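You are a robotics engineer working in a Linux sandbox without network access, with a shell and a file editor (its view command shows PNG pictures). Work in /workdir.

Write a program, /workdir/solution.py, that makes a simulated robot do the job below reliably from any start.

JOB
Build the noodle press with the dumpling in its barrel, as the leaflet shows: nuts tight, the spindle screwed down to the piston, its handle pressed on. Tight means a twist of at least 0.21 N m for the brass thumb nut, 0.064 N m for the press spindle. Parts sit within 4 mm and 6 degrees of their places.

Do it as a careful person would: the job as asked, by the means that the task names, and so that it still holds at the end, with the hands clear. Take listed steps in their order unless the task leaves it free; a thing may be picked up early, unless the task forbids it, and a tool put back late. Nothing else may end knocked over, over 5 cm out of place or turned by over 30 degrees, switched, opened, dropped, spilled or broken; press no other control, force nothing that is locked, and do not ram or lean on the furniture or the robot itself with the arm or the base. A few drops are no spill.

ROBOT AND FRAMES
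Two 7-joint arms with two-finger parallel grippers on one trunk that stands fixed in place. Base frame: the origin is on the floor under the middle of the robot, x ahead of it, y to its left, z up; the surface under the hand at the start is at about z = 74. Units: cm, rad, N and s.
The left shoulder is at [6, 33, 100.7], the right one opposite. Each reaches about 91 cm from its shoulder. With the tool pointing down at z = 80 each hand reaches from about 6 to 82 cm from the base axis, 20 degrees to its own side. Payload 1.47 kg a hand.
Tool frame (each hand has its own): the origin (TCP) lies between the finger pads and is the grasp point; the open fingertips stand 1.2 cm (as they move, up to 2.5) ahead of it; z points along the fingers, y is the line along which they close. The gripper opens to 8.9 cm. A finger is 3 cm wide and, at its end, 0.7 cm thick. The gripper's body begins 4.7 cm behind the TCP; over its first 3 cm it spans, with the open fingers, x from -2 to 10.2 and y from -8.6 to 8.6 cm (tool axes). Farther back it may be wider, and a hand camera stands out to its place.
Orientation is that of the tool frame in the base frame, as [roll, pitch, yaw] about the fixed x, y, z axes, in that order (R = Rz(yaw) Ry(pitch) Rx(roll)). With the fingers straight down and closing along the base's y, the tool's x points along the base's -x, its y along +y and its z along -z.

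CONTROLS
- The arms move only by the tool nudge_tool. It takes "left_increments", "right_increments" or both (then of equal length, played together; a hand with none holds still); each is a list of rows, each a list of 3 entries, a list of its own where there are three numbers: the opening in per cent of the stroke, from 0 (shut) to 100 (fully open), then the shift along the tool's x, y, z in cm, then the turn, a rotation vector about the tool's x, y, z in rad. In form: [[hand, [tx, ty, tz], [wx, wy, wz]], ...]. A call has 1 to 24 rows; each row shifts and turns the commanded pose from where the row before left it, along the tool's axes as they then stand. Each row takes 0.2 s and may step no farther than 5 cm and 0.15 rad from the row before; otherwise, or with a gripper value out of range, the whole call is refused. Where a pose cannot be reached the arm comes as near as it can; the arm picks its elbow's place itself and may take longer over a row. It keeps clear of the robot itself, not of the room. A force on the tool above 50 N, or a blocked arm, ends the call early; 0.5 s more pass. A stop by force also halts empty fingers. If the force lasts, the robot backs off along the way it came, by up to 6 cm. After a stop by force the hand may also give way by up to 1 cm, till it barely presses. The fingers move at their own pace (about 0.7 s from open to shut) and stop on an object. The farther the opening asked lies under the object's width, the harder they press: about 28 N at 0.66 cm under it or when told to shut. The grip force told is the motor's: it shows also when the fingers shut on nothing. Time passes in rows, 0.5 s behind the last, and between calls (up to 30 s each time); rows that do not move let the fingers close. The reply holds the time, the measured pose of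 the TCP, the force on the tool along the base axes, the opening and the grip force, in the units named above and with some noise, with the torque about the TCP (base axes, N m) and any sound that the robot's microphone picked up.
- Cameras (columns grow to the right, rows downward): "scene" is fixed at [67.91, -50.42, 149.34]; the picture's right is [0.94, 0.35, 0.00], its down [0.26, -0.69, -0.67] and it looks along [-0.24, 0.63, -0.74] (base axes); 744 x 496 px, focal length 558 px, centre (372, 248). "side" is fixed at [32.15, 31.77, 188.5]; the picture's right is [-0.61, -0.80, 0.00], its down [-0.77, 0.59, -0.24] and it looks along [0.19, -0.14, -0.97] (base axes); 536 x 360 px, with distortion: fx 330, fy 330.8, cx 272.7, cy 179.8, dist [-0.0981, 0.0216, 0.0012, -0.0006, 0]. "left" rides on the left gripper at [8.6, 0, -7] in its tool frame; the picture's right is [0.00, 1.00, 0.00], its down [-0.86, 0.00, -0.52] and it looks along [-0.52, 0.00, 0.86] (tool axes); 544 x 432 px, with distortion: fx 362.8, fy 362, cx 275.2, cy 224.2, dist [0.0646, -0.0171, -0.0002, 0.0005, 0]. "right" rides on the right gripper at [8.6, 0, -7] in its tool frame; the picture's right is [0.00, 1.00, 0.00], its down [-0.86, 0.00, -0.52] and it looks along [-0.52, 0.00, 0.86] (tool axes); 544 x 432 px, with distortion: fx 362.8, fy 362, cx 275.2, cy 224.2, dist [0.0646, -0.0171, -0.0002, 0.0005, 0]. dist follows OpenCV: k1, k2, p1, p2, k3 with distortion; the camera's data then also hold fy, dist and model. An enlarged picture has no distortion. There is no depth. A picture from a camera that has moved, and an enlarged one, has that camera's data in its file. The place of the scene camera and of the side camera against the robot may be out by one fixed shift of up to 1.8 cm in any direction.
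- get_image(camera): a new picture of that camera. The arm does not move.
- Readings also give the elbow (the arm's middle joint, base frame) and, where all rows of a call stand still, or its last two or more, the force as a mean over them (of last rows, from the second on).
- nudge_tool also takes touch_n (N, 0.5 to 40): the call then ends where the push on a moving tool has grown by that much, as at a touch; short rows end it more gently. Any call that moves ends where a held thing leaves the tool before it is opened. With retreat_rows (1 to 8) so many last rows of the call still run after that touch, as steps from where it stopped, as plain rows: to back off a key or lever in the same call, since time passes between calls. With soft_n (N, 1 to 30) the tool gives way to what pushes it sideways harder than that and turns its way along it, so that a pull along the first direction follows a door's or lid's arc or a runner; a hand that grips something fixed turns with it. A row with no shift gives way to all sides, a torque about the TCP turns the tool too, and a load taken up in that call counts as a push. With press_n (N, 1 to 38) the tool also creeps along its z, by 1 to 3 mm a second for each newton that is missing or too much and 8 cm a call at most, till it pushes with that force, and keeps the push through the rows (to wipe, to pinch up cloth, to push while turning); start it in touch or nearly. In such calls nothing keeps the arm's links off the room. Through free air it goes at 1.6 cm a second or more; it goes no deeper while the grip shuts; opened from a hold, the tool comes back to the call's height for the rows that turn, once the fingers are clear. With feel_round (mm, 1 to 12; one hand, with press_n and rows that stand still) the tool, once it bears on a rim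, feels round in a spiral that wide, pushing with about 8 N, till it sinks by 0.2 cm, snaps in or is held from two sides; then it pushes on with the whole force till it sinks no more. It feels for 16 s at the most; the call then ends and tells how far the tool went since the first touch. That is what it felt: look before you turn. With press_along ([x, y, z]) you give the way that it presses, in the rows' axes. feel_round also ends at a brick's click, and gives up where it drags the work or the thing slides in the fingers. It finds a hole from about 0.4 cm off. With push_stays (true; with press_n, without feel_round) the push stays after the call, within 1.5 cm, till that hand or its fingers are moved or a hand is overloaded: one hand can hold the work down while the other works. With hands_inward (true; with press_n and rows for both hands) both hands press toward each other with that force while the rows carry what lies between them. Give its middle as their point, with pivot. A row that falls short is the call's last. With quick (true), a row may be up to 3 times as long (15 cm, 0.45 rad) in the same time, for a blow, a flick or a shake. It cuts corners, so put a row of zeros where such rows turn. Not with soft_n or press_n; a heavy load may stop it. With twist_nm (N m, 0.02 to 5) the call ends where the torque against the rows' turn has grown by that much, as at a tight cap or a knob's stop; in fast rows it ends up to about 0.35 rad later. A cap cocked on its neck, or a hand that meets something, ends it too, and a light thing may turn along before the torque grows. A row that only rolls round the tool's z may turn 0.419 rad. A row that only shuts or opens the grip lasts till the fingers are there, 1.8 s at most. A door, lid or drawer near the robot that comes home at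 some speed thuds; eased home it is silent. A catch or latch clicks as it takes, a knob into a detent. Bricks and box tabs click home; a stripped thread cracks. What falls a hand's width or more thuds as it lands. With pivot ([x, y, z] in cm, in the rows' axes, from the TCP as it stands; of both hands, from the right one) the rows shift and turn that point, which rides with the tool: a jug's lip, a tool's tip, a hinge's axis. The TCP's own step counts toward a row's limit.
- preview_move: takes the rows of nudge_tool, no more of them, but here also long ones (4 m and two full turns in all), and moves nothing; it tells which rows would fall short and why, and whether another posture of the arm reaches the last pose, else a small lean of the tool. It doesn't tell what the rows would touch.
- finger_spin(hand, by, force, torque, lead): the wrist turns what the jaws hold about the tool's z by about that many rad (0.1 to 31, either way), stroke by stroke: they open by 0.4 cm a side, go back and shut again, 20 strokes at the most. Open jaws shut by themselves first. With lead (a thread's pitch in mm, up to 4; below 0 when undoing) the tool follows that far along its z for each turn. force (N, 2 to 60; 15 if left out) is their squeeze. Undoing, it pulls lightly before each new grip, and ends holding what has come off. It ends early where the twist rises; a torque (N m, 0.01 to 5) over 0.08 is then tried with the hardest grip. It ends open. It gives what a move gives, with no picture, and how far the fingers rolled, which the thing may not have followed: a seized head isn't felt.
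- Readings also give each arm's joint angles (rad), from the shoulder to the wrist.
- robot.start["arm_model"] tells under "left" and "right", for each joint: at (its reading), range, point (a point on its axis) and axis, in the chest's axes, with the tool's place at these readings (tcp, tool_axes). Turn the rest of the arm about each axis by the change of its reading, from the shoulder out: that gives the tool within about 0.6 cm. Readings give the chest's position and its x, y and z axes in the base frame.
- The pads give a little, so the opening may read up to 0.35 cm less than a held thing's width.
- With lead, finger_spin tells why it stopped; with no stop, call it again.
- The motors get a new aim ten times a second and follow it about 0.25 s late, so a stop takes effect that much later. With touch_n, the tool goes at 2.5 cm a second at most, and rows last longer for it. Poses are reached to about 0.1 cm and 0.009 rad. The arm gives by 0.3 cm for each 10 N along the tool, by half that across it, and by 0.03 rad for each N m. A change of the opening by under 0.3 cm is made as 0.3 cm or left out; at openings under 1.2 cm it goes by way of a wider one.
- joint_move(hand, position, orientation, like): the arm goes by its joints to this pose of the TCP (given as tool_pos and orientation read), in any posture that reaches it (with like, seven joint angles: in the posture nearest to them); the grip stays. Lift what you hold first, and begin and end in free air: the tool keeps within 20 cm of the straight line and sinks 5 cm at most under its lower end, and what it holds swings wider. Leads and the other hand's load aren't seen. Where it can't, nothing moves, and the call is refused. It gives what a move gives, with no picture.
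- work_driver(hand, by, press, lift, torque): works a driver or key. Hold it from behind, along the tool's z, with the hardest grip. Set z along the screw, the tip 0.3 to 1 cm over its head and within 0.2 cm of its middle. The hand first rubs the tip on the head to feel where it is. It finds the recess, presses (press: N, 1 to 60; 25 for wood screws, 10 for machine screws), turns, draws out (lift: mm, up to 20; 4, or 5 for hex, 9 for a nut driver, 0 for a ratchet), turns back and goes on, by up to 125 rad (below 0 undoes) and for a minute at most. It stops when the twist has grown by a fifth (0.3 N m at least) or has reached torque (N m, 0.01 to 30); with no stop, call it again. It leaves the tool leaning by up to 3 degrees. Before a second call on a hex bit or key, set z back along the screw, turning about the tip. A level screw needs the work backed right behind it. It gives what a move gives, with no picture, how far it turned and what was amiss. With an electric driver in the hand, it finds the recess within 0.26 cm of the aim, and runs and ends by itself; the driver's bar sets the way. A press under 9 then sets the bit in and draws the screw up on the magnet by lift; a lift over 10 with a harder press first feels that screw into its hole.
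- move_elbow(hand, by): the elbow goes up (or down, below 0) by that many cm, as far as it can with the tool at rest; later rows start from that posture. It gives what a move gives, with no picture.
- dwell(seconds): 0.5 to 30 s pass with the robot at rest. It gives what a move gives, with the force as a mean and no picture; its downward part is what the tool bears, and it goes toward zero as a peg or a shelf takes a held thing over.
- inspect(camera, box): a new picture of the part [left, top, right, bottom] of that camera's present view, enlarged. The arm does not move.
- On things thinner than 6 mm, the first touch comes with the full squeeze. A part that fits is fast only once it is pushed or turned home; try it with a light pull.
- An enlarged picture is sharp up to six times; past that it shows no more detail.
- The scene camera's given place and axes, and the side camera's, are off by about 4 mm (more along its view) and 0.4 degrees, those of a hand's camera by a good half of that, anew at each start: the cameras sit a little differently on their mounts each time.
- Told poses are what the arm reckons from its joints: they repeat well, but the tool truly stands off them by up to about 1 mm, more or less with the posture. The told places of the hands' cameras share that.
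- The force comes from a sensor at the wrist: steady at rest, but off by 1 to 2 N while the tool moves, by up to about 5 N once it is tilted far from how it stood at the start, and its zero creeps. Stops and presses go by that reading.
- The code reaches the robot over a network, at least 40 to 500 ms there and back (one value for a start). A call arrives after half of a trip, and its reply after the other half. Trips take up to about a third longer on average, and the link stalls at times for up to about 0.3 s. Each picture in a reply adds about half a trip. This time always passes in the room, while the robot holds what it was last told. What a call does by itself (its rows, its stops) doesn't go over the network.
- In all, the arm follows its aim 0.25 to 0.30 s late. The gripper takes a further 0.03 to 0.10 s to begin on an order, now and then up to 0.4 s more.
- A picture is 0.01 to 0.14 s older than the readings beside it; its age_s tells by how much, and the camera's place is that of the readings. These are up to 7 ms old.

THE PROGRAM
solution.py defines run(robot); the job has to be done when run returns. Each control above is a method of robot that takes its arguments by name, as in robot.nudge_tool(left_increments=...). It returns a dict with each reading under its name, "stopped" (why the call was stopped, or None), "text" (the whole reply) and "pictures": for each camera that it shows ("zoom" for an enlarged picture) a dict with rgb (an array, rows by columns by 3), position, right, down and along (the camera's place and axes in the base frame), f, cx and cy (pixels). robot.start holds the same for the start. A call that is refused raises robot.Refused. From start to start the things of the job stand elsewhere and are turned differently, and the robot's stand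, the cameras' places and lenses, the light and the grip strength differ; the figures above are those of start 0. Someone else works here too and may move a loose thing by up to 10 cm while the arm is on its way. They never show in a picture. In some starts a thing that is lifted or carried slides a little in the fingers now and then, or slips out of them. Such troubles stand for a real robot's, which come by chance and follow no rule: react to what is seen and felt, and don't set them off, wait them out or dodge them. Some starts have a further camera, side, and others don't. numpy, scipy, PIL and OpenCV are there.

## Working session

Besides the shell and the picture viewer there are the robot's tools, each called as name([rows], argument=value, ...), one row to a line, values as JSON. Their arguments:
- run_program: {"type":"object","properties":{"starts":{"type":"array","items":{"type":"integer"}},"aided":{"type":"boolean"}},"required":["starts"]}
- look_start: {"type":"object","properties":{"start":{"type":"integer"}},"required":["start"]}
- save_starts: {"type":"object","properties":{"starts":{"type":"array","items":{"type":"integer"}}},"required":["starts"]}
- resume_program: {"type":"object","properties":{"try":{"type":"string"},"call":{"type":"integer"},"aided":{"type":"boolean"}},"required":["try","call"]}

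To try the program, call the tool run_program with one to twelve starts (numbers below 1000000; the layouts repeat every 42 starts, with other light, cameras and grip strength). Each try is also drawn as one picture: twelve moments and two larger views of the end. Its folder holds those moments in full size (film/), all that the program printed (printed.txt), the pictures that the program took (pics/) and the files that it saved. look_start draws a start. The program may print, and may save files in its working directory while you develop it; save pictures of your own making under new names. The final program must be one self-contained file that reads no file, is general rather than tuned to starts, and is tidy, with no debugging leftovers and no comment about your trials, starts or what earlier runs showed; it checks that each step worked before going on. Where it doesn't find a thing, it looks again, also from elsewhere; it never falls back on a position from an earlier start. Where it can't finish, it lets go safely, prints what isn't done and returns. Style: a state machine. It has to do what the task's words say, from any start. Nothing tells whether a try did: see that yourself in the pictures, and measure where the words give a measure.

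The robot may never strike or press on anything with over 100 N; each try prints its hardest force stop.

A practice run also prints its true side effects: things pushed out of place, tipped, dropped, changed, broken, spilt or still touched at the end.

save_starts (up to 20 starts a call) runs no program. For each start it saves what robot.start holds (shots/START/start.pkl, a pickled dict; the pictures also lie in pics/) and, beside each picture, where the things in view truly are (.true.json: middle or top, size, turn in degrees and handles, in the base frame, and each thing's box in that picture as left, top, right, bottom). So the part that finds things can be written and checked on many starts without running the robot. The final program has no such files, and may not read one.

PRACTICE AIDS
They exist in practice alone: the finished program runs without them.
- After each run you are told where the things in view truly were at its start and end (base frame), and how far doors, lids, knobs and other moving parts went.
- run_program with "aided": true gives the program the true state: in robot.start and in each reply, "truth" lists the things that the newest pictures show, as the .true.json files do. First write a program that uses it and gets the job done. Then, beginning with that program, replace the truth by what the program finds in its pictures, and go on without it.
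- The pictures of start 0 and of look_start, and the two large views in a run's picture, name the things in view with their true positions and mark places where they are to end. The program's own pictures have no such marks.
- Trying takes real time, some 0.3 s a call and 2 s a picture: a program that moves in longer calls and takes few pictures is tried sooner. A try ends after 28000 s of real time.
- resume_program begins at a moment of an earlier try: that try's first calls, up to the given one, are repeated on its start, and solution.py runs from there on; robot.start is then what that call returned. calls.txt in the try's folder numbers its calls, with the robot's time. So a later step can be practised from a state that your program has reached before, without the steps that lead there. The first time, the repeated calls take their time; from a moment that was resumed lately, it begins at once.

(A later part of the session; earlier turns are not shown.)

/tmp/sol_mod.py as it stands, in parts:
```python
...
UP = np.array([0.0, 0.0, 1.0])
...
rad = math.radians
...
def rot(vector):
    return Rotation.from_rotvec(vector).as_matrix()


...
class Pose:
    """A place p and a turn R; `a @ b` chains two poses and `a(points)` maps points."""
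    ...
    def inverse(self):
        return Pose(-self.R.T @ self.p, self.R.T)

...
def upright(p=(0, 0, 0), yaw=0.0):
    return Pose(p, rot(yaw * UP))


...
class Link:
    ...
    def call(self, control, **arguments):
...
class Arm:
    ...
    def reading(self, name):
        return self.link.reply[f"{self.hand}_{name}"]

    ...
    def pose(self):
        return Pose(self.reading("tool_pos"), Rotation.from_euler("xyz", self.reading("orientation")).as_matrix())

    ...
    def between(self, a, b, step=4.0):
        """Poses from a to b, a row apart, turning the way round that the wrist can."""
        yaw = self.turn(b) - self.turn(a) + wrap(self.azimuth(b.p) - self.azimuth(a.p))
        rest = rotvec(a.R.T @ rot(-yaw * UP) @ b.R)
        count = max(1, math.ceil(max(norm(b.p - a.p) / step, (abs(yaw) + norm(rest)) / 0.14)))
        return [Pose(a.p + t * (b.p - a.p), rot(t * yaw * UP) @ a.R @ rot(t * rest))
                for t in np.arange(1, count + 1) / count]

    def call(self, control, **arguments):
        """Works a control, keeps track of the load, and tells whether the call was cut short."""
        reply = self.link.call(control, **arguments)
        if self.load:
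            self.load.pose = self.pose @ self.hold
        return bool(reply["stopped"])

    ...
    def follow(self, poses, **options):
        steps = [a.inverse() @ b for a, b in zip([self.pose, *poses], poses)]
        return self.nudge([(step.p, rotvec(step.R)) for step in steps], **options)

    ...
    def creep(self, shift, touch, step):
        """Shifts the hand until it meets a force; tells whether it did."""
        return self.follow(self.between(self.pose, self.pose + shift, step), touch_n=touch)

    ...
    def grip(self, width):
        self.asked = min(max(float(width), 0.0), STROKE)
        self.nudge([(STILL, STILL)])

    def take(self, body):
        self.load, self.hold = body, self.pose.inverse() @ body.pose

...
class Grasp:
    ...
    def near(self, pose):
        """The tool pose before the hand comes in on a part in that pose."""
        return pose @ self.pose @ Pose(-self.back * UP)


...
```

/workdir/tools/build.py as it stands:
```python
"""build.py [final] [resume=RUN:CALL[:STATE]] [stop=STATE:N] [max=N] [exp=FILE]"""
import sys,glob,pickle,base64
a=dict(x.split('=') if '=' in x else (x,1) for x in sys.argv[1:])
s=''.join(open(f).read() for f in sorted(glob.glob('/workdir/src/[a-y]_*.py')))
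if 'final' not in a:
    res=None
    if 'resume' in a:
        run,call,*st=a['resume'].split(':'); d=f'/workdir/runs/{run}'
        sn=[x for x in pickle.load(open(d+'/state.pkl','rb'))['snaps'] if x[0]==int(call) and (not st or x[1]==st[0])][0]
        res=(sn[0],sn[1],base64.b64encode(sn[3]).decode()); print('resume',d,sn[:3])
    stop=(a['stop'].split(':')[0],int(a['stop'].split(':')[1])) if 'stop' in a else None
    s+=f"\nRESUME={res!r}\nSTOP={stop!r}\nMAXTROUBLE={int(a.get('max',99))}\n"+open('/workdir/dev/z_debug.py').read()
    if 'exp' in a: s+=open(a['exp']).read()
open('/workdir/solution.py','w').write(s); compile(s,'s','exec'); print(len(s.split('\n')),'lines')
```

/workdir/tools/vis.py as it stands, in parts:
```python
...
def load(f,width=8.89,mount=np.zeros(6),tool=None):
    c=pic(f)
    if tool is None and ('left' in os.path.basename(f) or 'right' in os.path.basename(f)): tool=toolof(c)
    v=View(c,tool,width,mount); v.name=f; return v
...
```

```bash
cd /workdir; cat runs/044_start27/exp.txt; echo; cat runs/044_start28/exp.txt
```

```text
start yaw 0.0 tip [0. 0. 0.] f [0.5, -0.4, 0.9] t [0.01, -0.09, 0.04] [[61.2, 15.0, 75.6, -90.0, 0], [68.4, 15.0, 85.5, -90.0, 0]]
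0 -0.2 yaw 0.0 tip [-0.01  0.    0.  ] f [0.4, 0.1, 3.8] t [0.01, -0.06, 0.03] [[61.2, 15.0, 75.6, -90.0, 0], [68.4, 15.0, 85.5, -90.0, 0]]
0.02 -0.2 yaw 0.023 tip [ 0.06  0.01 -0.01] f [-0.1, -0.1, 5.3] t [0.06, 0.03, 0.04] [[61.2, 15.0, 75.6, -90.0, 0], [68.4, 15.0, 85.5, -89.0, 0]]
0.04 -0.2 yaw 0.034 tip [ 0.05 -0.02 -0.01] f [-0.4, 0.1, 7.4] t [0.11, -0.04, 0.02] [[61.2, 15.0, 75.6, -90.0, 0], [68.4, 15.0, 85.5, -88.0, 0]]
0.06 -0.2 yaw 0.062 tip [ 0.06 -0.   -0.  ] f [-0.5, 1.1, 9.7] t [0.02, -0.02, -0.04] [[61.2, 15.0, 75.6, -90.0, 0], [68.4, 15.0, 85.5, -88.0, 0]]
0.08 -0.2 yaw 0.077 tip [ 0.11 -0.07 -0.01] f [-1.4, 1.3, 11.8] t [0.02, 0.0, -0.02] [[61.2, 15.0, 75.6, -90.0, 0], [68.4, 15.0, 85.5, -88.0, 0]]
0.1 -0.2 yaw 0.107 tip [ 0.17 -0.03 -0.02] f [-0.8, 0.6, 13.9] t [-0.09, 0.0, 0.01] [[61.2, 15.0, 75.6, -90.0, 0], [68.4, 15.0, 85.5, -88.0, 0]]
0.12 -0.2 yaw 0.117 tip [ 0.14 -0.03 -0.02] f [-0.9, 0.6, 16.1] t [-0.06, 0.01, 0.01] [[61.2, 15.0, 75.6, -90.0, 0], [68.4, 15.0, 85.5, -88.0, 0]]
0.1 -0.2 yaw 0.104 tip [ 0.1  -0.   -0.02] f [-0.8, 0.3, 18.3] t [-0.1, -0.08, 0.04] [[61.2, 15.0, 75.6, -90.0, 0], [68.4, 15.0, 85.5, -89.0, 0]]
0.08 -0.2 yaw 0.085 tip [ 0.09  0.03 -0.02] f [-1.8, 1.0, 20.7] t [0.02, 0.02, 0.08] [[61.2, 15.0, 75.6, -90.0, 0], [68.4, 15.0, 85.5, -89.0, 0]]
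0.06 -0.2 yaw 0.06 tip [ 0.03  0.02 -0.04] f [-0.3, 0.9, 21.9] t [0.0, -0.06, 0.05] [[61.2, 15.0, 75.6, -90.0, 0], [68.4, 15.0, 85.4, -89.0, 0]]
0.04 -0.2 yaw 0.038 tip [ 0.09 -0.03 -0.04] f [-1.4, 1.0, 24.1] t [0.03, -0.05, 0.05] [[61.2, 15.0, 75.6, -90.0, 0], [68.4, 15.0, 85.4, -89.0, 0]]
0.02 -0.2 yaw 0.02 tip [ 0.1   0.04 -0.05] f [-0.7, 1.2, 24.8] t [-0.07, -0.06, 0.06] [[61.2, 15.0, 75.6, -90.0, 0], [68.4, 15.0, 85.5, -89.0, 0]]
0 -0.2 yaw -0.003 tip [ 0.09 -0.01 -0.09] f [1.8, 0.2, 25.2] t [-0.05, -0.12, 0.04] [[61.2, 15.0, 75.6, -90.0, 0], [68.4, 15.0, 85.5, -89.0, 0]]
-0.02 -0.2 yaw -0.018 tip [ 0.02  0.04 -0.34] f [2.1, 0.6, 24.1] t [-0.04, -0.19, 0.03] [[61.2, 15.0, 75.6, -90.0, 0], [68.4, 15.0, 85.5, -89.0, 0]]
-0.04 -0.2 yaw -0.04 tip [-0.    0.04 -0.36] f [1.7, 1.0, 22.6] t [0.09, -0.17, 0.06] [[61.2, 15.0, 75.6, -90.0, 0], [68.4, 15.0, 85.5, -90.0, 0]]
-0.06 -0.2 yaw -0.059 tip [-0.03  0.03 -0.37] f [2.0, 0.7, 21.1] t [0.15, -0.23, 0.07] [[61.2, 15.0, 75.6, -90.0, 0], [68.4, 15.0, 85.5, -90.0, 0]]
-0.08 -0.2 yaw -0.083 tip [-0.02  0.01 -0.37] f [2.6, 0.7, 18.4] t [0.09, -0.27, 0.06] [[61.2, 15.0, 75.6, -90.0, 0], [68.3, 15.0, 85.5, -91.0, 1]]
-0.1 -0.2 yaw -0.096 tip [-0.07  0.03 -0.38] f [2.5, 1.2, 16.3] t [0.14, -0.33, 0.07] [[61.2, 15.0, 75.6, -90.0, 0], [68.3, 15.0, 85.5, -91.0, 0]]
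-0.12 -0.2 yaw -0.117 tip [-0.07  0.06 -0.38] f [2.4, 1.0, 13.9] t [0.13, -0.32, 0.08] [[61.2, 15.0, 75.6, -90.0, 0], [68.3, 15.0, 85.5, -91.0, 0]]
-0.09 -0.2 yaw -0.096 tip [-0.08  0.06 -0.38] f [2.6, 1.6, 13.1] t [0.21, -0.34, 0.03] [[61.2, 15.0, 75.6, -90.0, 0], [68.3, 15.0, 85.5, -90.0, 0]]
-0.06 -0.2 yaw -0.059 tip [-0.05  0.02 -0.39] f [3.9, 1.2, 10.2] t [0.16, -0.37, -0.06] [[61.2, 15.0, 75.6, -90.0, 0], [68.3, 15.0, 85.5, -88.0, 0]]
-0.03 -0.2 yaw -0.028 tip [-0.02  0.02 -0.39] f [2.6, 1.6, 8.8] t [0.2, -0.25, -0.02] [[61.2, 15.0, 75.6, -90.0, 0], [68.3, 15.0, 85.5, -88.0, 0]]
0 -0.2 yaw -0.01 tip [-0.05 -0.01 -0.39] f [3.6, 1.4, 5.5] t [0.17, -0.44, -0.02] [[61.2, 15.0, 75.6, -90.0, 0], [68.3, 15.0, 85.5, -88.0, 0]]
x 0.1 yaw 0.0 tip [-0.09 -0.03 -0.4 ] f [4.7, 0.5, -3.0] t [0.11, -0.63, -0.02] [[61.2, 15.0, 75.6, -90.0, 0], [68.3, 15.0, 85.5, -88.0, 1]]
x 0.2 yaw 0.001 tip [-0.12 -0.02  0.36] f [2.1, 1.1, -2.7] t [0.16, -0.38, 0.01] [[61.2, 15.0, 75.6, -90.0, 0], [68.4, 14.9, 86.2, -89.0, 1]]
x 0.3 yaw -0.001 tip [ 0.   -0.04  0.39] f [-0.2, 1.0, -1.0] t [0.17, -0.01, 0.03] [[61.2, 15.0, 75.6, -90.0, 0], [68.5, 15.0, 86.2, -89.0, 1]]
x 0.4 yaw -0.002 tip [ 0.28 -0.23  0.27] f [-1.8, -0.1, -1.2] t [0.07, 0.22, 0.02] [[61.2, 15.0, 75.6, -90.0, 0], [68.6, 14.9, 86.1, -89.0, 1]]
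x 0.5 yaw -0.001 tip [ 0.36 -0.19  0.28] f [-3.7, -1.1, -1.0] t [-0.09, 0.5, 0.02] [[61.2, 15.0, 75.6, -90.0, 0], [68.7, 14.9, 86.1, -89.0, 2]]
x 0.3 yaw 0.006 tip [ 0.37 -0.15  0.34] f [-2.3, -2.1, -1.4] t [-0.29, 0.33, 0.02] [[61.2, 15.0, 75.6, -90.0, 0], [68.6, 14.9, 86.2, -89.0, 1]]
x 0.1 yaw -0.001 tip [ 0.26 -0.04  0.37] f [-1.2, -2.3, -1.3] t [-0.37, 0.17, 0.0] [[61.2, 15.0, 75.6, -90.0, 0], [68.5, 15.0, 86.2, -90.0, 1]]
x 0 yaw -0.001 tip [0.12 0.19 0.25] f [-0.6, -1.8, -0.3] t [-0.29, 0.17, -0.02] [[61.2, 15.0, 75.6, -90.0, 0], [68.4, 15.1, 86.1, -90.0, 0]]
x -0.1 yaw -0.001 tip [0.04 0.26 0.26] f [-0.2, -0.7, -1.6] t [-0.13, 0.03, 0.01] [[61.2, 15.0, 75.6, -90.0, 0], [68.4, 15.1, 86.1, -90.0, 0]]
x -0.2 yaw 0.001 tip [-0.14  0.17  0.39] f [1.7, 0.8, -0.7] t [0.08, -0.26, 0.01] [[61.2, 15.0, 75.6, -90.0, 0], [68.3, 15.0, 86.2, -90.0, 1]]
x -0.3 yaw 0.003 tip [-0.17  0.1   0.22] f [3.2, 1.3, -2.2] t [0.23, -0.52, 0.04] [[61.2, 15.0, 75.6, -90.0, 0], [68.2, 15.1, 86.1, -90.0, 1]]
x -0.4 yaw 0.002 tip [-0.19  0.1   0.22] f [3.5, 1.6, -2.2] t [0.25, -0.54, 0.03] [[61.2, 15.0, 75.6, -90.0, 0], [68.2, 15.0, 86.1, -90.0, 1]]
x -0.5 yaw -0.001 tip [-0.31  0.09  0.45] f [6.3, 1.5, -3.4] t [0.28, -0.96, 0.03] [[61.2, 15.0, 75.6, -90.0, 0], [68.1, 15.0, 86.3, -90.0, 2]]

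start yaw 0.0 tip [0. 0. 0.] f [0.0, -0.1, 0.6] t [0.02, -0.02, -0.01] [[46.2, 15.0, 75.6, -90.0, 0], [53.4, 15.0, 85.5, -90.0, 0]]
0 -0.2 yaw 0.0 tip [-0.02 -0.01  0.  ] f [0.0, 0.4, 4.4] t [0.1, 0.05, -0.01] [[46.2, 15.0, 75.6, -90.0, 0], [53.4, 15.0, 85.5, -90.0, 0]]
0.02 -0.2 yaw 0.019 tip [ 0.1  -0.05 -0.  ] f [-0.9, 0.6, 7.3] t [-0.01, 0.1, -0.01] [[46.2, 15.0, 75.6, -90.0, 0], [53.4, 15.0, 85.5, -89.0, 0]]
0.04 -0.2 yaw 0.038 tip [ 0.07 -0.1   0.01] f [-1.0, 0.0, 10.8] t [0.02, 0.07, -0.01] [[46.2, 15.0, 75.6, -90.0, 0], [53.4, 15.0, 85.5, -88.0, 0]]
0.06 -0.2 yaw 0.064 tip [ 0.12 -0.06 -0.  ] f [-1.1, 0.9, 13.6] t [-0.05, 0.14, -0.04] [[46.2, 15.0, 75.6, -90.0, 0], [53.4, 15.0, 85.5, -88.0, 0]]
0.08 -0.2 yaw 0.078 tip [ 0.09 -0.04 -0.  ] f [-1.0, 0.5, 15.1] t [-0.04, 0.06, -0.02] [[46.2, 15.0, 75.6, -90.0, 0], [53.4, 15.0, 85.5, -88.0, 0]]
0.1 -0.2 yaw 0.103 tip [ 0.07 -0.01 -0.07] f [-1.5, 0.1, 18.4] t [-0.07, 0.04, -0.01] [[46.2, 15.0, 75.6, -90.0, 0], [53.5, 15.0, 85.5, -88.0, 0]]
0.12 -0.2 yaw 0.119 tip [ 0.01  0.01 -0.1 ] f [-1.4, 0.2, 18.8] t [-0.03, 0.05, 0.01] [[46.2, 15.0, 75.6, -90.0, 0], [53.4, 15.0, 85.5, -89.0, 0]]
0.1 -0.2 yaw 0.101 tip [ 0.06  0.02 -0.29] f [-1.0, 1.0, 18.8] t [0.01, 0.07, 0.03] [[46.2, 15.0, 75.6, -90.0, 0], [53.4, 15.0, 85.5, -90.0, 0]]
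0.08 -0.2 yaw 0.085 tip [ 0.05  0.04 -0.3 ] f [-0.5, 0.9, 16.9] t [-0.01, 0.01, 0.04] [[46.2, 15.0, 75.6, -90.0, 0], [53.4, 15.0, 85.4, -90.0, 0]]
0.06 -0.2 yaw 0.059 tip [-0.06  0.01 -0.31] f [0.9, 0.4, 14.9] t [0.02, -0.05, 0.03] [[46.2, 15.0, 75.6, -90.0, 0], [53.4, 15.0, 85.4, -90.0, 0]]
0.04 -0.2 yaw 0.038 tip [-0.09 -0.01 -0.32] f [1.1, 0.2, 13.2] t [-0.02, -0.08, 0.0] [[46.2, 15.0, 75.6, -90.0, 0], [53.4, 15.0, 85.5, -91.0, 0]]
0.02 -0.2 yaw 0.016 tip [-0.08 -0.03 -0.32] f [1.3, 0.2, 9.6] t [-0.02, 0.0, 0.0] [[46.2, 15.0, 75.6, -90.0, 0], [53.3, 15.0, 85.5, -92.0, 0]]
0 -0.2 yaw 0.007 tip [-0.03  0.05 -0.32] f [1.3, -0.4, 8.0] t [-0.01, 0.0, 0.05] [[46.2, 15.0, 75.6, -90.0, 0], [53.4, 15.0, 85.5, -92.0, 0]]
-0.02 -0.2 yaw -0.023 tip [-0.03  0.06 -0.34] f [0.3, -0.3, 6.8] t [0.04, -0.04, 0.03] [[46.2, 15.0, 75.6, -90.0, 0], [53.4, 15.0, 85.5, -92.0, 0]]
-0.04 -0.2 yaw -0.038 tip [-0.09  0.09 -0.34] f [1.7, 0.1, 4.9] t [0.07, -0.07, 0.05] [[46.2, 15.0, 75.6, -90.0, 0], [53.4, 15.0, 85.5, -92.0, 0]]
-0.06 -0.2 yaw -0.058 tip [-0.11  0.1  -0.33] f [2.2, -0.2, 2.9] t [0.01, -0.09, 0.04] [[46.2, 15.0, 75.6, -90.0, 0], [53.3, 15.0, 85.5, -92.0, 1]]
-0.08 -0.2 yaw -0.086 tip [-0.06 -0.06 -0.34] f [0.0, 1.1, 0.9] t [0.1, 0.0, -0.01] [[46.2, 15.0, 75.6, -90.0, 0], [53.4, 15.0, 85.5, -92.0, 0]]
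-0.1 -0.2 yaw -0.098 tip [-0.06 -0.02 -0.15] f [-0.1, 0.3, -1.2] t [0.03, -0.02, 0.0] [[46.2, 15.0, 75.6, -90.0, 0], [53.4, 15.0, 85.6, -92.0, 0]]
-0.12 -0.2 yaw -0.119 tip [ 0.01  0.01 -0.23] f [0.4, 0.4, 0.2] t [0.0, 0.0, 0.04] [[46.2, 15.0, 75.6, -90.0, 0], [53.4, 15.0, 85.5, -92.0, 0]]
-0.09 -0.2 yaw -0.098 tip [-0.02  0.01 -0.22] f [0.1, 0.0, -1.1] t [0.02, 0.01, -0.02] [[46.2, 15.0, 75.6, -90.0, 0], [53.4, 15.0, 85.6, -91.0, 0]]
-0.06 -0.2 yaw -0.058 tip [-0.03 -0.02 -0.22] f [0.1, 0.2, -1.3] t [-0.02, 0.02, -0.01] [[46.2, 15.0, 75.6, -90.0, 0], [53.4, 15.0, 85.6, -89.0, 0]]
-0.03 -0.2 yaw -0.03 tip [ 0.04  0.02 -0.18] f [-0.7, 0.0, 0.3] t [-0.01, 0.09, -0.04] [[46.2, 15.0, 75.6, -90.0, 0], [53.4, 15.0, 85.6, -88.0, 0]]
0 -0.2 yaw 0.002 tip [ 0.02 -0.   -0.18] f [0.3, -0.2, 0.0] t [0.0, 0.06, -0.08] [[46.2, 15.0, 75.6, -90.0, 0], [53.4, 15.0, 85.6, -88.0, 0]]
x 0.1 yaw 0.003 tip [ 0.02 -0.04  0.27] f [-0.3, 0.7, -1.0] t [0.04, 0.06, -0.02] [[46.2, 15.0, 75.6, -90.0, 0], [53.4, 15.0, 86.1, -88.0, 0]]
x 0.2 yaw 0.0 tip [ 0.14 -0.01  0.22] f [-2.4, -0.3, -2.8] t [-0.03, 0.33, -0.07] [[46.2, 15.0, 75.6, -90.0, 0], [53.5, 15.0, 86.0, -88.0, 1]]
x 0.3 yaw -0.0 tip [ 0.21 -0.02  0.29] f [-2.6, -0.6, -1.7] t [-0.05, 0.44, 0.0] [[46.2, 15.0, 75.6, -90.0, 0], [53.5, 15.0, 86.1, -88.0, 1]]
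x 0.4 yaw -0.002 tip [ 0.22 -0.04  0.29] f [-3.6, -0.9, -1.4] t [-0.14, 0.52, -0.02] [[46.2, 15.0, 75.6, -90.0, 0], [53.6, 15.0, 86.1, -89.0, 1]]
x 0.5 yaw -0.004 tip [ 0.26 -0.05  0.29] f [-4.8, -0.5, -0.7] t [-0.07, 0.67, -0.05] [[46.2, 15.0, 75.6, -90.0, 0], [53.7, 15.0, 86.1, -89.0, 2]]
x 0.3 yaw 0.001 tip [ 0.32 -0.06  0.3 ] f [-5.2, -1.0, -0.2] t [-0.13, 0.82, -0.04] [[46.2, 15.0, 75.6, -90.0, 0], [53.6, 15.0, 86.1, -89.0, 1]]
x 0.1 yaw 0.0 tip [ 0.3  -0.04  0.35] f [-3.2, -1.4, -2.1] t [-0.22, 0.53, -0.02] [[46.2, 15.0, 75.6, -90.0, 0], [53.5, 15.0, 86.1, -89.0, 1]]
x 0 yaw -0.002 tip [ 0.26 -0.06  0.35] f [-2.0, -2.0, -0.6] t [-0.33, 0.25, -0.03] [[46.2, 15.0, 75.6, -90.0, 0], [53.5, 15.0, 86.1, -89.0, 1]]
x -0.1 yaw 0.008 tip [0.03 0.15 0.31] f [-0.5, -1.1, -0.6] t [-0.2, 0.1, -0.02] [[46.2, 15.0, 75.6, -90.0, 0], [53.3, 15.1, 86.1, -89.0, 1]]
x -0.2 yaw -0.0 tip [-0.08  0.22  0.25] f [0.2, 0.1, -1.5] t [-0.04, -0.06, -0.01] [[46.2, 15.0, 75.6, -90.0, 0], [53.3, 15.1, 86.0, -89.0, 1]]
x -0.3 yaw 0.0 tip [-0.22  0.05  0.34] f [2.3, 1.0, -1.6] t [0.21, -0.24, -0.02] [[46.2, 15.0, 75.6, -90.0, 0], [53.2, 15.0, 86.1, -90.0, 1]]
x -0.4 yaw 0.0 tip [-0.26 -0.02  0.34] f [3.2, 1.5, -1.3] t [0.32, -0.41, -0.03] [[46.2, 15.0, 75.6, -90.0, 0], [53.2, 15.0, 86.1, -90.0, 1]]
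x -0.5 yaw -0.002 tip [-0.27  0.01  0.35] f [3.9, 0.9, 0.1] t [0.19, -0.56, -0.03] [[46.2, 15.0, 75.6, -90.0, 0], [53.1, 15.0, 86.1, -90.0, 2]]
```

```bash
cd /workdir; cat > dev/x8.py <<'EOF'

def experiment(job):
    import json
    arm, step, link = job.arm, job.step, job.link
    rng = np.random.default_rng(int(link.reply['clock'] * 1000))
    out = open('exp.txt', 'w')
    def truth():
        T = link.reply.get('truth', [])
        f = [t for t in T if t['name'].endswith('foot')]
        if not f: return None
        f = f[0]; near = [t for t in T if t['name'].split()[-1] in ('dish', 'leg') and np.hypot(*(np.array(t['centre']) - f['centre'])[:2]) < 10]
        near.sort(key=lambda t: t['name'])
        return [round(link.reply['clock'], 1)] + [[*t['centre'], t['yaw'], t['tilt']] for t in [f] + near]
    def fpose(T): return upright([*T[1][:2], 74], rad(T[1][3]))
    link.call('get_image', camera='scene'); T0 = truth()
    F0, seat0 = fpose(T0), arm.pose
    tip0 = tip = arm.load.pose.p.copy(); arm.load = None
    try:
      for k in range(97):
        v = k % 4; rec = dict(k=k, v=v, lean=job.plan.take.lean)
        if k:
            T = truth()
            if not T or len(T) < 4: link.call('get_image', camera='scene'); T = truth()
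            if len(T) < 4 or T[3][4] > 3 or T[1][4] > 0: break
            M = fpose(T) @ F0.inverse(); seat = M @ seat0; tip = M(tip0); near = seat @ Pose(-step.back * UP)
            arm.follow([*arm.between(arm.pose, near), *arm.between(near, seat, 2.5), seat, seat])
            arm.grip(0)
            if arm.width < 0.5: break
            seat = arm.pose
            d = np.r_[rng.normal(0, 0.05, 2), 0]; r = rng.normal(0, [0.005, 0.005, 0.02]); rec['d'], rec['r'] = d.round(2).tolist(), (r * 57.3).round(1).tolist()
            goal = Pose(tip + d, rot(r)) @ Pose(-tip) @ seat
            arm.follow([seat + 0.9 * UP, goal + 0.9 * UP, goal + 0.3 * UP]); rec['stop'] = arm.creep(-1.0 * UP, 4, 0.1)
            rec['dz'] = round(arm.pose.p[2] - seat.p[2], 2)
        rec['f0'], rec['t0'], rec['T0'] = arm.reading('ft_force'), arm.reading('ft_torque'), truth()
        here, axis = arm.pose, upright(tip)
        def turned(a, dz): return axis @ upright(dz * UP, a) @ axis.inverse() @ here
        if v == 0: way = [turned(0, -0.2), turned(0.1, -0.2), turned(0.1, -0.2), turned(0.055, -0.2)]
        if v == 1: way = [turned(0.1, 0), turned(0.1, 0), turned(0.055, 0)]
        if v == 2: way = [turned(0.1, -0.1), turned(0.1, -0.1)]
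        if v == 3: way = [turned(0, -0.3), turned(0, -0.6)]
        arm.follow(way + way[-1:] * 2)
        rec['f'], rec['t'] = arm.reading('ft_force'), arm.reading('ft_torque')
        S = [truth()]
        arm.asked = 5.5
        arm.follow([arm.pose, arm.pose, *arm.between(arm.pose, arm.pose @ Pose(-step.back * UP), 2.5)]); S.append(truth())
        for _ in range(12):
            if S[-1] and S[-2] and S[-1][1:3] == S[-2][1:3]: break
            link.call('dwell', seconds=0.5); S.append(truth())
        rec['S'] = S
        print(json.dumps(rec), file=out, flush=True)
    except Trouble as e: print(e)
    print('cycles', k, 'clock', link.reply['clock'])
EOF
python3 tools/build.py stop=RELEASE:17 exp=dev/x8.py
```

```text
1827 lines
```

run_program(starts=[7,10,17,18,20,21,23,26,27,33], aided=true)

```text
start 7: the program ran to its end; ended at 1012 s after 565 calls; force stops 0; side effects: none; picture: runs/045_start7/film.png
truly, at the start (base frame, cm): cast iron press foot middle [51.2, 20.0, 75.6], turned -90.0 degrees; catch dish middle [40.7, 40.0, 75.2], turned -90.0 degrees; three-cornered plate middle [42.0, 60.5, 74.8], turned -90.0 degrees; three-armed yoke middle [57.5, 60.5, 75.4], turned -90.0 degrees; press leg middle [62.2, 1.5, 84.4], turned -90.0 degrees; brass sleeve middle [52.7, 1.5, 79.1], turned -90.0 degrees; press leg middle [62.2, -6.0, 84.4], turned -90.0 degrees; brass sleeve middle [52.7, -6.0, 79.1], turned -90.0 degrees; press leg middle [62.2, -13.5, 84.4], turned -90.0 degrees; brass sleeve middle [52.7, -13.5, 79.1], turned -90.0 degrees; holed die cup middle [51.7, 39.0, 75.6], turned -90.0 degrees; press barrel middle [52.7, -23.0, 77.5], turned -90.0 degrees; rice dumpling middle [38.7, -23.0, 76.1], turned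 -90.0 degrees; press piston middle [44.2, -13.5, 77.0], turned -90.0 degrees; brass thumb nut middle [37.2, 1.5, 75.1], turned -90.0 degrees; brass thumb nut middle [37.2, -6.0, 75.1], turned -90.0 degrees
truly, at the end (base frame, cm): cast iron press foot middle [51.3, 20.5, 75.6], turned -87.0 degrees; catch dish middle [51.5, 20.5, 76.2], turned -73.0 degrees; three-cornered plate middle [42.0, 60.5, 74.8], turned -90.0 degrees; three-armed yoke middle [57.5, 60.5, 75.4], turned -90.0 degrees; press leg middle [59.0, 21.3, 86.1], turned 3.0 degrees; brass sleeve middle [52.7, 1.5, 79.1], turned -90.0 degrees; press leg middle [62.2, -6.0, 84.4], turned -90.0 degrees; brass sleeve middle [52.7, -6.0, 79.1], turned -90.0 degrees; press leg middle [62.2, -13.5, 84.4], turned -90.0 degrees; brass sleeve middle [52.7, -13.5, 79.1], turned -90.0 degrees; holed die cup middle [51.7, 39.0, 75.6], turned -90.0 degrees; press barrel middle [52.7, -23.0, 77.5], turned -90.0 degrees; rice dumpling middle [38.7, -23.0, 76.1], turned -90.0 degrees; press piston middle [44.2, -13.5, 77.0], turned -90.0 degrees; brass thumb nut middle [37.2, 1.5, 75.1], turned -90.0 degrees; brass thumb nut middle [37.2, -6.0, 75.1], turned -90.0 degrees
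cycles 84 clock 1011.8
clock 1011.8 calls 565 left to do 17

start 10: the program ran to its end; ended at 1172 s after 647 calls; force stops 0; side effects: none; picture: runs/045_start10/film.png
truly, at the start (base frame, cm): cast iron press foot middle [50.3, 25.1, 75.6], turned -93.0 degrees; catch dish middle [41.3, 46.2, 75.2], turned -89.0 degrees; three-cornered plate middle [42.2, 66.7, 74.8], turned -89.0 degrees; three-armed yoke middle [57.7, 67.0, 75.4], turned -89.0 degrees; press leg middle [62.2, 6.5, 84.4], turned -90.0 degrees; brass sleeve middle [52.7, 6.5, 79.1], turned -90.0 degrees; press leg middle [62.2, -1.0, 84.4], turned -90.0 degrees; brass sleeve middle [52.7, -1.0, 79.1], turned -90.0 degrees; press leg middle [62.2, -8.5, 84.4], turned -90.0 degrees; brass sleeve middle [52.7, -8.5, 79.1], turned -90.0 degrees; holed die cup middle [52.3, 45.4, 75.6], turned -89.0 degrees; press barrel middle [52.7, -18.0, 77.5], turned -90.0 degrees; rice dumpling middle [38.7, -18.0, 76.1], turned -90.0 degrees; press piston middle [44.2, -8.5, 77.0], turned -90.0 degrees; brass thumb nut middle [37.2, 6.5, 75.1], turned -90.0 degrees; brass thumb nut middle [37.2, -1.0, 75.1], turned -90.0 degrees
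truly, at the end (base frame, cm): cast iron press foot middle [51.9, 25.2, 75.6], turned -91.0 degrees; catch dish middle [51.9, 25.1, 76.2], turned -69.0 degrees; three-cornered plate middle [42.2, 66.7, 74.8], turned -89.0 degrees; three-armed yoke middle [57.7, 67.0, 75.4], turned -89.0 degrees; press leg middle [59.1, 25.1, 85.4], turned -1.0 degrees; brass sleeve middle [52.7, 6.5, 79.1], turned -90.0 degrees; press leg middle [62.2, -1.0, 84.4], turned -90.0 degrees; brass sleeve middle [52.7, -1.0, 79.1], turned -90.0 degrees; press leg middle [62.2, -8.5, 84.4], turned -90.0 degrees; brass sleeve middle [52.7, -8.5, 79.1], turned -90.0 degrees; holed die cup middle [52.3, 45.4, 75.6], turned -89.0 degrees; press barrel middle [52.7, -18.0, 77.5], turned -90.0 degrees; rice dumpling middle [38.7, -18.0, 76.1], turned -90.0 degrees; press piston middle [44.2, -8.5, 77.0], turned -90.0 degrees; brass thumb nut middle [37.2, 6.5, 75.1], turned -90.0 degrees; brass thumb nut middle [37.2, -1.0, 75.1], turned -90.0 degrees
cycles 96 clock 1171.8
clock 1171.8 calls 647 left to do 17

start 17: the program ran to its end; ended at 679 s after 359 calls; force stops 0; side effects: none; picture: runs/045_start17/film.png
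truly, at the start (base frame, cm): cast iron press foot middle [55.6, 10.1, 75.6], turned -87.0 degrees; catch dish middle [44.7, 31.8, 75.2], turned -93.0 degrees; three-cornered plate middle [47.1, 52.2, 74.8], turned -93.0 degrees; three-armed yoke middle [62.6, 51.4, 75.4], turned -93.0 degrees; press leg middle [67.2, -8.5, 84.4], turned -90.0 degrees; brass sleeve middle [57.7, -8.5, 79.1], turned -90.0 degrees; press leg middle [67.2, -16.0, 84.4], turned -90.0 degrees; brass sleeve middle [57.7, -16.0, 79.1], turned -90.0 degrees; press leg middle [67.2, -23.5, 84.4], turned -90.0 degrees; brass sleeve middle [57.7, -23.5, 79.1], turned -90.0 degrees; holed die cup middle [55.6, 30.2, 75.6], turned -93.0 degrees; press barrel middle [57.7, -33.0, 77.5], turned -90.0 degrees; rice dumpling middle [43.7, -33.0, 76.1], turned -90.0 degrees; press piston middle [49.2, -23.5, 77.0], turned -90.0 degrees; brass thumb nut middle [42.2, -8.5, 75.1], turned -90.0 degrees; brass thumb nut middle [42.2, -16.0, 75.1], turned -90.0 degrees
truly, at the end (base frame, cm): cast iron press foot middle [60.0, 10.7, 75.6], turned -94.0 degrees; catch dish middle [60.2, 10.9, 76.2], turned -83.0 degrees; three-cornered plate middle [47.1, 52.2, 74.8], turned -93.0 degrees; three-armed yoke middle [62.6, 51.4, 75.4], turned -93.0 degrees; press leg middle [66.8, 9.2, 86.4], turned -4.0 degrees; brass sleeve middle [57.7, -8.5, 79.1], turned -90.0 degrees; press leg middle [67.2, -16.0, 84.4], turned -90.0 degrees; brass sleeve middle [57.7, -16.0, 79.1], turned -90.0 degrees; press leg middle [67.2, -23.5, 84.4], turned -90.0 degrees; brass sleeve middle [57.7, -23.5, 79.1], turned -90.0 degrees; holed die cup middle [55.6, 30.2, 75.6], turned -93.0 degrees; press barrel middle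 [57.7, -33.0, 77.5], turned -90.0 degrees; rice dumpling middle [43.7, -33.0, 76.1], turned -90.0 degrees; press piston middle [49.2, -23.5, 77.0], turned -90.0 degrees; brass thumb nut middle [42.2, -8.5, 75.1], turned -90.0 degrees; brass thumb nut middle [42.2, -16.0, 75.1], turned -90.0 degrees
cycles 49 clock 678.8
clock 678.8 calls 359 left to do 17

start 18: the program ran to its end; ended at 1244 s after 646 calls; force stops 0; side effects: none; picture: runs/045_start18/film.png
truly, at the start (base frame, cm): cast iron press foot middle [61.2, 20.0, 75.6], turned -90.0 degrees; catch dish middle [49.9, 39.3, 75.2], turned -90.0 degrees; three-cornered plate middle [51.3, 59.8, 74.8], turned -90.0 degrees; three-armed yoke middle [66.8, 59.8, 75.4], turned -90.0 degrees; press leg middle [72.2, 1.5, 84.4], turned -90.0 degrees; brass sleeve middle [62.7, 1.5, 79.1], turned -90.0 degrees; press leg middle [72.2, -6.0, 84.4], turned -90.0 degrees; brass sleeve middle [62.7, -6.0, 79.1], turned -90.0 degrees; press leg middle [72.2, -13.5, 84.4], turned -90.0 degrees; brass sleeve middle [62.7, -13.5, 79.1], turned -90.0 degrees; holed die cup middle [60.9, 38.3, 75.6], turned -90.0 degrees; press barrel middle [62.7, -23.0, 77.5], turned -90.0 degrees; rice dumpling middle [48.7, -23.0, 76.1], turned -90.0 degrees; press piston middle [54.2, -13.5, 77.0], turned -90.0 degrees; brass thumb nut middle [47.2, 1.5, 75.1], turned -90.0 degrees; brass thumb nut middle [47.2, -6.0, 75.1], turned -90.0 degrees
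truly, at the end (base frame, cm): cast iron press foot middle [64.5, 19.0, 75.6], turned -90.0 degrees; catch dish middle [64.8, 19.0, 76.2], turned -74.0 degrees; three-cornered plate middle [51.3, 59.8, 74.8], turned -90.0 degrees; three-armed yoke middle [66.8, 59.8, 75.4], turned -90.0 degrees; press leg middle [71.7, 19.0, 85.4], turned -90.0 degrees; brass sleeve middle [62.7, 1.5, 79.1], turned -90.0 degrees; press leg middle [72.2, -6.0, 84.4], turned -90.0 degrees; brass sleeve middle [62.7, -6.0, 79.1], turned -90.0 degrees; press leg middle [72.2, -13.5, 84.4], turned -90.0 degrees; brass sleeve middle [62.7, -13.5, 79.1], turned -90.0 degrees; holed die cup middle [60.9, 38.3, 75.6], turned -90.0 degrees; press barrel middle [62.7, -23.0, 77.5], turned -90.0 degrees; rice dumpling middle [48.7, -23.0, 76.1], turned -90.0 degrees; press piston middle [54.2, -13.5, 77.0], turned -90.0 degrees; brass thumb nut middle [47.2, 1.5, 75.1], turned -90.0 degrees; brass thumb nut middle [47.2, -6.0, 75.1], turned -90.0 degrees
cycles 96 clock 1243.9
clock 1243.9 calls 646 left to do 17

start 20: the program ran to its end; ended at 1328 s after 646 calls; force stops 0; side effects: none; picture: runs/045_start20/film.png
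truly, at the start (base frame, cm): cast iron press foot middle [48.7, 20.3, 75.6], turned -88.0 degrees; catch dish middle [40.7, 40.0, 75.2], turned -90.0 degrees; three-cornered plate middle [42.0, 60.5, 74.8], turned -90.0 degrees; three-armed yoke middle [57.5, 60.5, 75.4], turned -90.0 degrees; press leg middle [62.2, 1.5, 84.4], turned -90.0 degrees; brass sleeve middle [52.7, 1.5, 79.1], turned -90.0 degrees; press leg middle [62.2, -6.0, 84.4], turned -90.0 degrees; brass sleeve middle [52.7, -6.0, 79.1], turned -90.0 degrees; press leg middle [62.2, -13.5, 84.4], turned -90.0 degrees; brass sleeve middle [52.7, -13.5, 79.1], turned -90.0 degrees; holed die cup middle [51.7, 39.0, 75.6], turned -90.0 degrees; press barrel middle [52.7, -23.0, 77.5], turned -90.0 degrees; rice dumpling middle [38.7, -23.0, 76.1], turned -90.0 degrees; press piston middle [44.2, -13.5, 77.0], turned -90.0 degrees; brass thumb nut middle [37.2, 1.5, 75.1], turned -90.0 degrees; brass thumb nut middle [37.2, -6.0, 75.1], turned -90.0 degrees
truly, at the end (base frame, cm): cast iron press foot middle [53.6, 21.9, 75.6], turned -85.0 degrees; catch dish middle [53.7, 22.1, 76.2], turned -73.0 degrees; three-cornered plate middle [42.0, 60.5, 74.8], turned -90.0 degrees; three-armed yoke middle [57.5, 60.5, 75.4], turned -90.0 degrees; press leg middle [60.8, 22.5, 85.4], turned -86.0 degrees; brass sleeve middle [52.7, 1.5, 79.1], turned -90.0 degrees; press leg middle [62.2, -6.0, 84.4], turned -90.0 degrees; brass sleeve middle [52.7, -6.0, 79.1], turned -90.0 degrees; press leg middle [62.2, -13.5, 84.4], turned -90.0 degrees; brass sleeve middle [52.7, -13.5, 79.1], turned -90.0 degrees; holed die cup middle [51.7, 39.0, 75.6], turned -90.0 degrees; press barrel middle [52.7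, -23.0, 77.5], turned -90.0 degrees; rice dumpling middle [38.7, -23.0, 76.1], turned -90.0 degrees; press piston middle [44.2, -13.5, 77.0], turned -90.0 degrees; brass thumb nut middle [37.2, 1.5, 75.1], turned -90.0 degrees; brass thumb nut middle [37.2, -6.0, 75.1], turned -90.0 degrees
cycles 96 clock 1327.8
clock 1327.8 calls 646 left to do 17

start 21: the program ran to its end; ended at 481 s after 213 calls; force stops 0; side effects: none; picture: runs/045_start21/film.png
truly, at the start (base frame, cm): cast iron press foot middle [51.2, 15.0, 75.6], turned -90.0 degrees; catch dish middle [41.3, 34.8, 75.2], turned -89.0 degrees; three-cornered plate middle [42.3, 55.4, 74.8], turned -89.0 degrees; three-armed yoke middle [57.8, 55.5, 75.4], turned -89.0 degrees; press leg middle [62.2, -3.5, 84.4], turned -90.0 degrees; brass sleeve middle [52.7, -3.5, 79.1], turned -90.0 degrees; press leg middle [62.2, -11.0, 84.4], turned -90.0 degrees; brass sleeve middle [52.7, -11.0, 79.1], turned -90.0 degrees; press leg middle [62.2, -18.5, 84.4], turned -90.0 degrees; brass sleeve middle [52.7, -18.5, 79.1], turned -90.0 degrees; holed die cup middle [52.3, 34.0, 75.6], turned -89.0 degrees; press barrel middle [52.7, -28.0, 77.5], turned -90.0 degrees; rice dumpling middle [38.7, -28.0, 76.1], turned -90.0 degrees; press piston middle [44.2, -18.5, 77.0], turned -90.0 degrees; brass thumb nut middle [37.2, -3.5, 75.1], turned -90.0 degrees; brass thumb nut middle [37.2, -11.0, 75.1], turned -90.0 degrees
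truly, at the end (base frame, cm): cast iron press foot middle [51.2, 15.0, 75.6], turned -90.0 degrees; catch dish middle [40.0, 15.2, 75.8], turned -105.0 degrees; three-cornered plate middle [42.3, 55.4, 74.8], turned -89.0 degrees; three-armed yoke middle [57.8, 55.5, 75.4], turned -89.0 degrees; press leg middle [62.2, -3.5, 84.4], turned -90.0 degrees; brass sleeve middle [52.7, -3.5, 79.1], turned -90.0 degrees; press leg middle [62.2, -11.0, 84.4], turned -90.0 degrees; brass sleeve middle [52.7, -11.0, 79.1], turned -90.0 degrees; press leg middle [62.2, -18.5, 84.4], turned -90.0 degrees; brass sleeve middle [52.7, -18.5, 79.1], turned -90.0 degrees; holed die cup middle [52.3, 34.0, 75.6], turned -89.0 degrees; press barrel middle [52.7, -28.0, 77.5], turned -90.0 degrees; rice dumpling middle [38.7, -28.0, 76.1], turned -90.0 degrees; press piston middle [44.2, -18.5, 77.0], turned -90.0 degrees; brass thumb nut middle [37.2, -3.5, 75.1], turned -90.0 degrees; brass thumb nut middle [37.2, -11.0, 75.1], turned -90.0 degrees
  (call 37, ALIGN)
dish: it is not in the fingers
  (call 64, REACH)
dish: it is not where it was
  (call 89, CHOOSE)
dish: no hand can bring the dish to the press
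  jump dish [-0.17 -0.07  1.15] in SEARCH (call 121)
  (call 121, CHOOSE)
dish: no hand can bring the dish to the press
  (call 131, CHOOSE)
dish: no hand can bring the dish to the press
  (call 158, CHOOSE)
dish: no hand can bring the dish to the press
  jump dish [ 0.09 -0.01  0.68] in SEARCH (call 184)
  (call 184, CHOOSE)
dish: no hand can bring the dish to the press
  (call 212, CHOOSE)
dish: no hand can bring the dish to the press
Not done: dish, leg, leg, leg, plate, cup, barrel, dumpling, piston, sleeve, sleeve, sleeve, yoke, nut, nut, nut, spindle, handle
clock 481.1 calls 213 left to do 18

start 23: the program ran to its end; ended at 937 s after 496 calls; force stops 0; side effects: none; picture: runs/045_start23/film.png
truly, at the start (base frame, cm): cast iron press foot middle [61.3, 15.2, 75.6], turned -91.0 degrees; catch dish middle [51.5, 35.0, 75.2], turned -88.0 degrees; three-cornered plate middle [52.0, 55.5, 74.8], turned -88.0 degrees; three-armed yoke middle [67.4, 56.1, 75.4], turned -88.0 degrees; press leg middle [71.3, -3.3, 84.4], turned -87.0 degrees; brass sleeve middle [61.8, -3.8, 79.1], turned -87.0 degrees; press leg middle [71.7, -10.8, 84.4], turned -87.0 degrees; brass sleeve middle [62.3, -11.3, 79.1], turned -87.0 degrees; press leg middle [72.2, -18.3, 84.4], turned -87.0 degrees; brass sleeve middle [62.7, -18.8, 79.1], turned -87.0 degrees; holed die cup middle [62.5, 34.4, 75.6], turned -88.0 degrees; press barrel middle [63.2, -28.3, 77.5], turned -87.0 degrees; rice dumpling middle [49.2, -29.1, 76.1], turned -87.0 degrees; press piston middle [54.2, -19.3, 77.0], turned -87.0 degrees; brass thumb nut middle [46.4, -4.7, 75.1], turned -87.0 degrees; brass thumb nut middle [46.8, -12.2, 75.1], turned -87.0 degrees
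truly, at the end (base frame, cm): cast iron press foot middle [63.1, 14.4, 75.6], turned -99.0 degrees; catch dish middle [62.9, 14.5, 76.2], turned -72.0 degrees; three-cornered plate middle [52.0, 55.5, 74.8], turned -88.0 degrees; three-armed yoke middle [67.4, 56.1, 75.4], turned -88.0 degrees; press leg middle [72.1, 13.9, 86.5], turned -98.0 degrees; brass sleeve middle [61.8, -3.8, 79.1], turned -87.0 degrees; press leg middle [71.7, -10.8, 84.4], turned -87.0 degrees; brass sleeve middle [62.3, -11.3, 79.1], turned -87.0 degrees; press leg middle [72.2, -18.3, 84.4], turned -87.0 degrees; brass sleeve middle [62.7, -18.8, 79.1], turned -87.0 degrees; holed die cup middle [62.5, 34.4, 75.6], turned -88.0 degrees; press barrel middle [63.2, -28.3, 77.5], turned -87.0 degrees; rice dumpling middle [49.2, -29.1, 76.1], turned -87.0 degrees; press piston middle [54.2, -19.3, 77.0], turned -87.0 degrees; brass thumb nut middle [46.4, -4.7, 75.1], turned -87.0 degrees; brass thumb nut middle [46.8, -12.2, 75.1], turned -87.0 degrees
cycles 72 clock 937.0
clock 937.0 calls 496 left to do 17

start 26: the program ran to its end; ended at 497 s after 259 calls; force stops 0; side effects: none; picture: runs/045_start26/film.png
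truly, at the start (base frame, cm): cast iron press foot middle [51.2, 25.0, 75.6], turned -90.0 degrees; catch dish middle [40.0, 46.4, 75.2], turned -90.0 degrees; three-cornered plate middle [41.4, 66.9, 74.8], turned -90.0 degrees; three-armed yoke middle [56.9, 66.8, 75.4], turned -90.0 degrees; press leg middle [62.2, 6.5, 84.4], turned -90.0 degrees; brass sleeve middle [52.7, 6.5, 79.1], turned -90.0 degrees; press leg middle [62.2, -1.0, 84.4], turned -90.0 degrees; brass sleeve middle [52.7, -1.0, 79.1], turned -90.0 degrees; press leg middle [62.2, -8.5, 84.4], turned -90.0 degrees; brass sleeve middle [52.7, -8.5, 79.1], turned -90.0 degrees; holed die cup middle [51.0, 45.3, 75.6], turned -90.0 degrees; press barrel middle [52.7, -18.0, 77.5], turned -90.0 degrees; rice dumpling middle [38.7, -18.0, 76.1], turned -90.0 degrees; press piston middle [44.2, -8.5, 77.0], turned -90.0 degrees; brass thumb nut middle [37.2, 6.5, 75.1], turned -90.0 degrees; brass thumb nut middle [37.2, -1.0, 75.1], turned -90.0 degrees
truly, at the end (base frame, cm): cast iron press foot middle [52.6, 25.1, 75.6], turned -88.0 degrees; catch dish middle [52.6, 25.1, 76.2], turned -72.0 degrees; three-cornered plate middle [41.4, 66.9, 74.8], turned -90.0 degrees; three-armed yoke middle [56.9, 66.8, 75.4], turned -90.0 degrees; press leg middle [60.2, 25.8, 86.0], turned 1.0 degrees; brass sleeve middle [52.7, 6.5, 79.1], turned -90.0 degrees; press leg middle [62.2, -1.0, 84.4], turned -90.0 degrees; brass sleeve middle [52.7, -1.0, 79.1], turned -90.0 degrees; press leg middle [62.2, -8.5, 84.4], turned -90.0 degrees; brass sleeve middle [52.7, -8.5, 79.1], turned -90.0 degrees; holed die cup middle [51.0, 45.3, 75.6], turned -90.0 degrees; press barrel middle [52.7, -18.0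, 77.5], turned -90.0 degrees; rice dumpling middle [38.7, -18.0, 76.1], turned -90.0 degrees; press piston middle [44.2, -8.5, 77.0], turned -90.0 degrees; brass thumb nut middle [37.2, 6.5, 75.1], turned -90.0 degrees; brass thumb nut middle [37.2, -1.0, 75.1], turned -90.0 degrees
  long seat leg (call 78)
cycles 30 clock 497.4
clock 497.4 calls 259 left to do 17

start 27: the program ran to its end; ended at 1048 s after 587 calls; force stops 0; side effects: none; picture: runs/045_start27/film.png
truly, at the start (base frame, cm): cast iron press foot middle [61.2, 15.0, 75.6], turned -90.0 degrees; catch dish middle [50.5, 35.6, 75.2], turned -88.0 degrees; three-cornered plate middle [51.2, 56.2, 74.8], turned -88.0 degrees; three-armed yoke middle [66.7, 56.6, 75.4], turned -88.0 degrees; press leg middle [72.2, -3.5, 84.4], turned -90.0 degrees; brass sleeve middle [62.7, -3.5, 79.1], turned -90.0 degrees; press leg middle [72.2, -11.0, 84.4], turned -90.0 degrees; brass sleeve middle [62.7, -11.0, 79.1], turned -90.0 degrees; press leg middle [72.2, -18.5, 84.4], turned -90.0 degrees; brass sleeve middle [62.7, -18.5, 79.1], turned -90.0 degrees; holed die cup middle [61.5, 34.9, 75.6], turned -88.0 degrees; press barrel middle [62.7, -28.0, 77.5], turned -90.0 degrees; rice dumpling middle [48.7, -28.0, 76.1], turned -90.0 degrees; press piston middle [54.2, -18.5, 77.0], turned -90.0 degrees; brass thumb nut middle [47.2, -3.5, 75.1], turned -90.0 degrees; brass thumb nut middle [47.2, -11.0, 75.1], turned -90.0 degrees
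truly, at the end (base frame, cm): cast iron press foot middle [62.2, 15.2, 75.6], turned -90.0 degrees; catch dish middle [62.1, 15.4, 76.2], turned -65.0 degrees; three-cornered plate middle [51.2, 56.2, 74.8], turned -88.0 degrees; three-armed yoke middle [66.7, 56.6, 75.4], turned -88.0 degrees; press leg middle [71.0, 15.1, 86.5], turned -90.0 degrees; brass sleeve middle [62.7, -3.5, 79.1], turned -90.0 degrees; press leg middle [72.2, -11.0, 84.4], turned -90.0 degrees; brass sleeve middle [62.7, -11.0, 79.1], turned -90.0 degrees; press leg middle [72.2, -18.5, 84.4], turned -90.0 degrees; brass sleeve middle [62.7, -18.5, 79.1], turned -90.0 degrees; holed die cup middle [61.5, 34.9, 75.6], turned -88.0 degrees; press barrel middle [62.7, -28.0, 77.5], turned -90.0 degrees; rice dumpling middle [48.7, -28.0, 76.1], turned -90.0 degrees; press piston middle [54.2, -18.5, 77.0], turned -90.0 degrees; brass thumb nut middle [47.2, -3.5, 75.1], turned -90.0 degrees; brass thumb nut middle [47.2, -11.0, 75.1], turned -90.0 degrees
cycles 87 clock 1047.9
clock 1047.9 calls 587 left to do 17

start 33: the program ran to its end; ended at 1270 s after 579 calls; force stops 0; side effects: none; picture: runs/045_start33/film.png
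truly, at the start (base frame, cm): cast iron press foot middle [46.2, 10.0, 75.6], turned -90.0 degrees; catch dish middle [35.6, 29.9, 75.2], turned -88.0 degrees; three-cornered plate middle [36.2, 50.5, 74.8], turned -88.0 degrees; three-armed yoke middle [51.7, 50.9, 75.4], turned -88.0 degrees; press leg middle [57.2, -8.5, 84.4], turned -90.0 degrees; brass sleeve middle [47.7, -8.5, 79.1], turned -90.0 degrees; press leg middle [57.2, -16.0, 84.4], turned -90.0 degrees; brass sleeve middle [47.7, -16.0, 79.1], turned -90.0 degrees; press leg middle [57.2, -23.5, 84.4], turned -90.0 degrees; brass sleeve middle [47.7, -23.5, 79.1], turned -90.0 degrees; holed die cup middle [46.6, 29.3, 75.6], turned -88.0 degrees; press barrel middle [47.7, -33.0, 77.5], turned -90.0 degrees; rice dumpling middle [33.7, -33.0, 76.1], turned -90.0 degrees; press piston middle [39.2, -23.5, 77.0], turned -90.0 degrees; brass thumb nut middle [32.2, -8.5, 75.1], turned -90.0 degrees; brass thumb nut middle [32.2, -16.0, 75.1], turned -90.0 degrees
truly, at the end (base frame, cm): cast iron press foot middle [47.4, 9.0, 75.6], turned -96.0 degrees; catch dish middle [47.5, 9.1, 76.2], turned -33.0 degrees; three-cornered plate middle [36.2, 50.5, 74.8], turned -88.0 degrees; three-armed yoke middle [51.7, 50.9, 75.4], turned -88.0 degrees; press leg middle [56.1, 9.2, 86.5], turned -96.0 degrees; brass sleeve middle [47.7, -8.5, 79.1], turned -90.0 degrees; press leg middle [57.2, -16.0, 84.4], turned -90.0 degrees; brass sleeve middle [47.7, -16.0, 79.1], turned -90.0 degrees; press leg middle [57.2, -23.5, 84.4], turned -90.0 degrees; brass sleeve middle [47.7, -23.5, 79.1], turned -90.0 degrees; holed die cup middle [46.6, 29.3, 75.6], turned -88.0 degrees; press barrel middle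 [47.7, -33.0, 77.5], turned -90.0 degrees; rice dumpling middle [33.7, -33.0, 76.1], turned -90.0 degrees; press piston middle [39.2, -23.5, 77.0], turned -90.0 degrees; brass thumb nut middle [32.2, -8.5, 75.1], turned -90.0 degrees; brass thumb nut middle [32.2, -16.0, 75.1], turned -90.0 degrees
  (call 37, ALIGN)
dish: it is not in the fingers
  jump dish [ 0.16 -1.57  0.  ] in REACH (call 49)
  (call 49, REACH)
dish: it is not where it was
  jump dish [0.15 0.67 0.31] in SEARCH (call 59)
  (call 62, REACH)
dish: it is not where it was
  jump dish [0.22 0.26 0.51] in SEARCH (call 69)
cycles 78 clock 1269.7
clock 1269.7 calls 579 left to do 17
```

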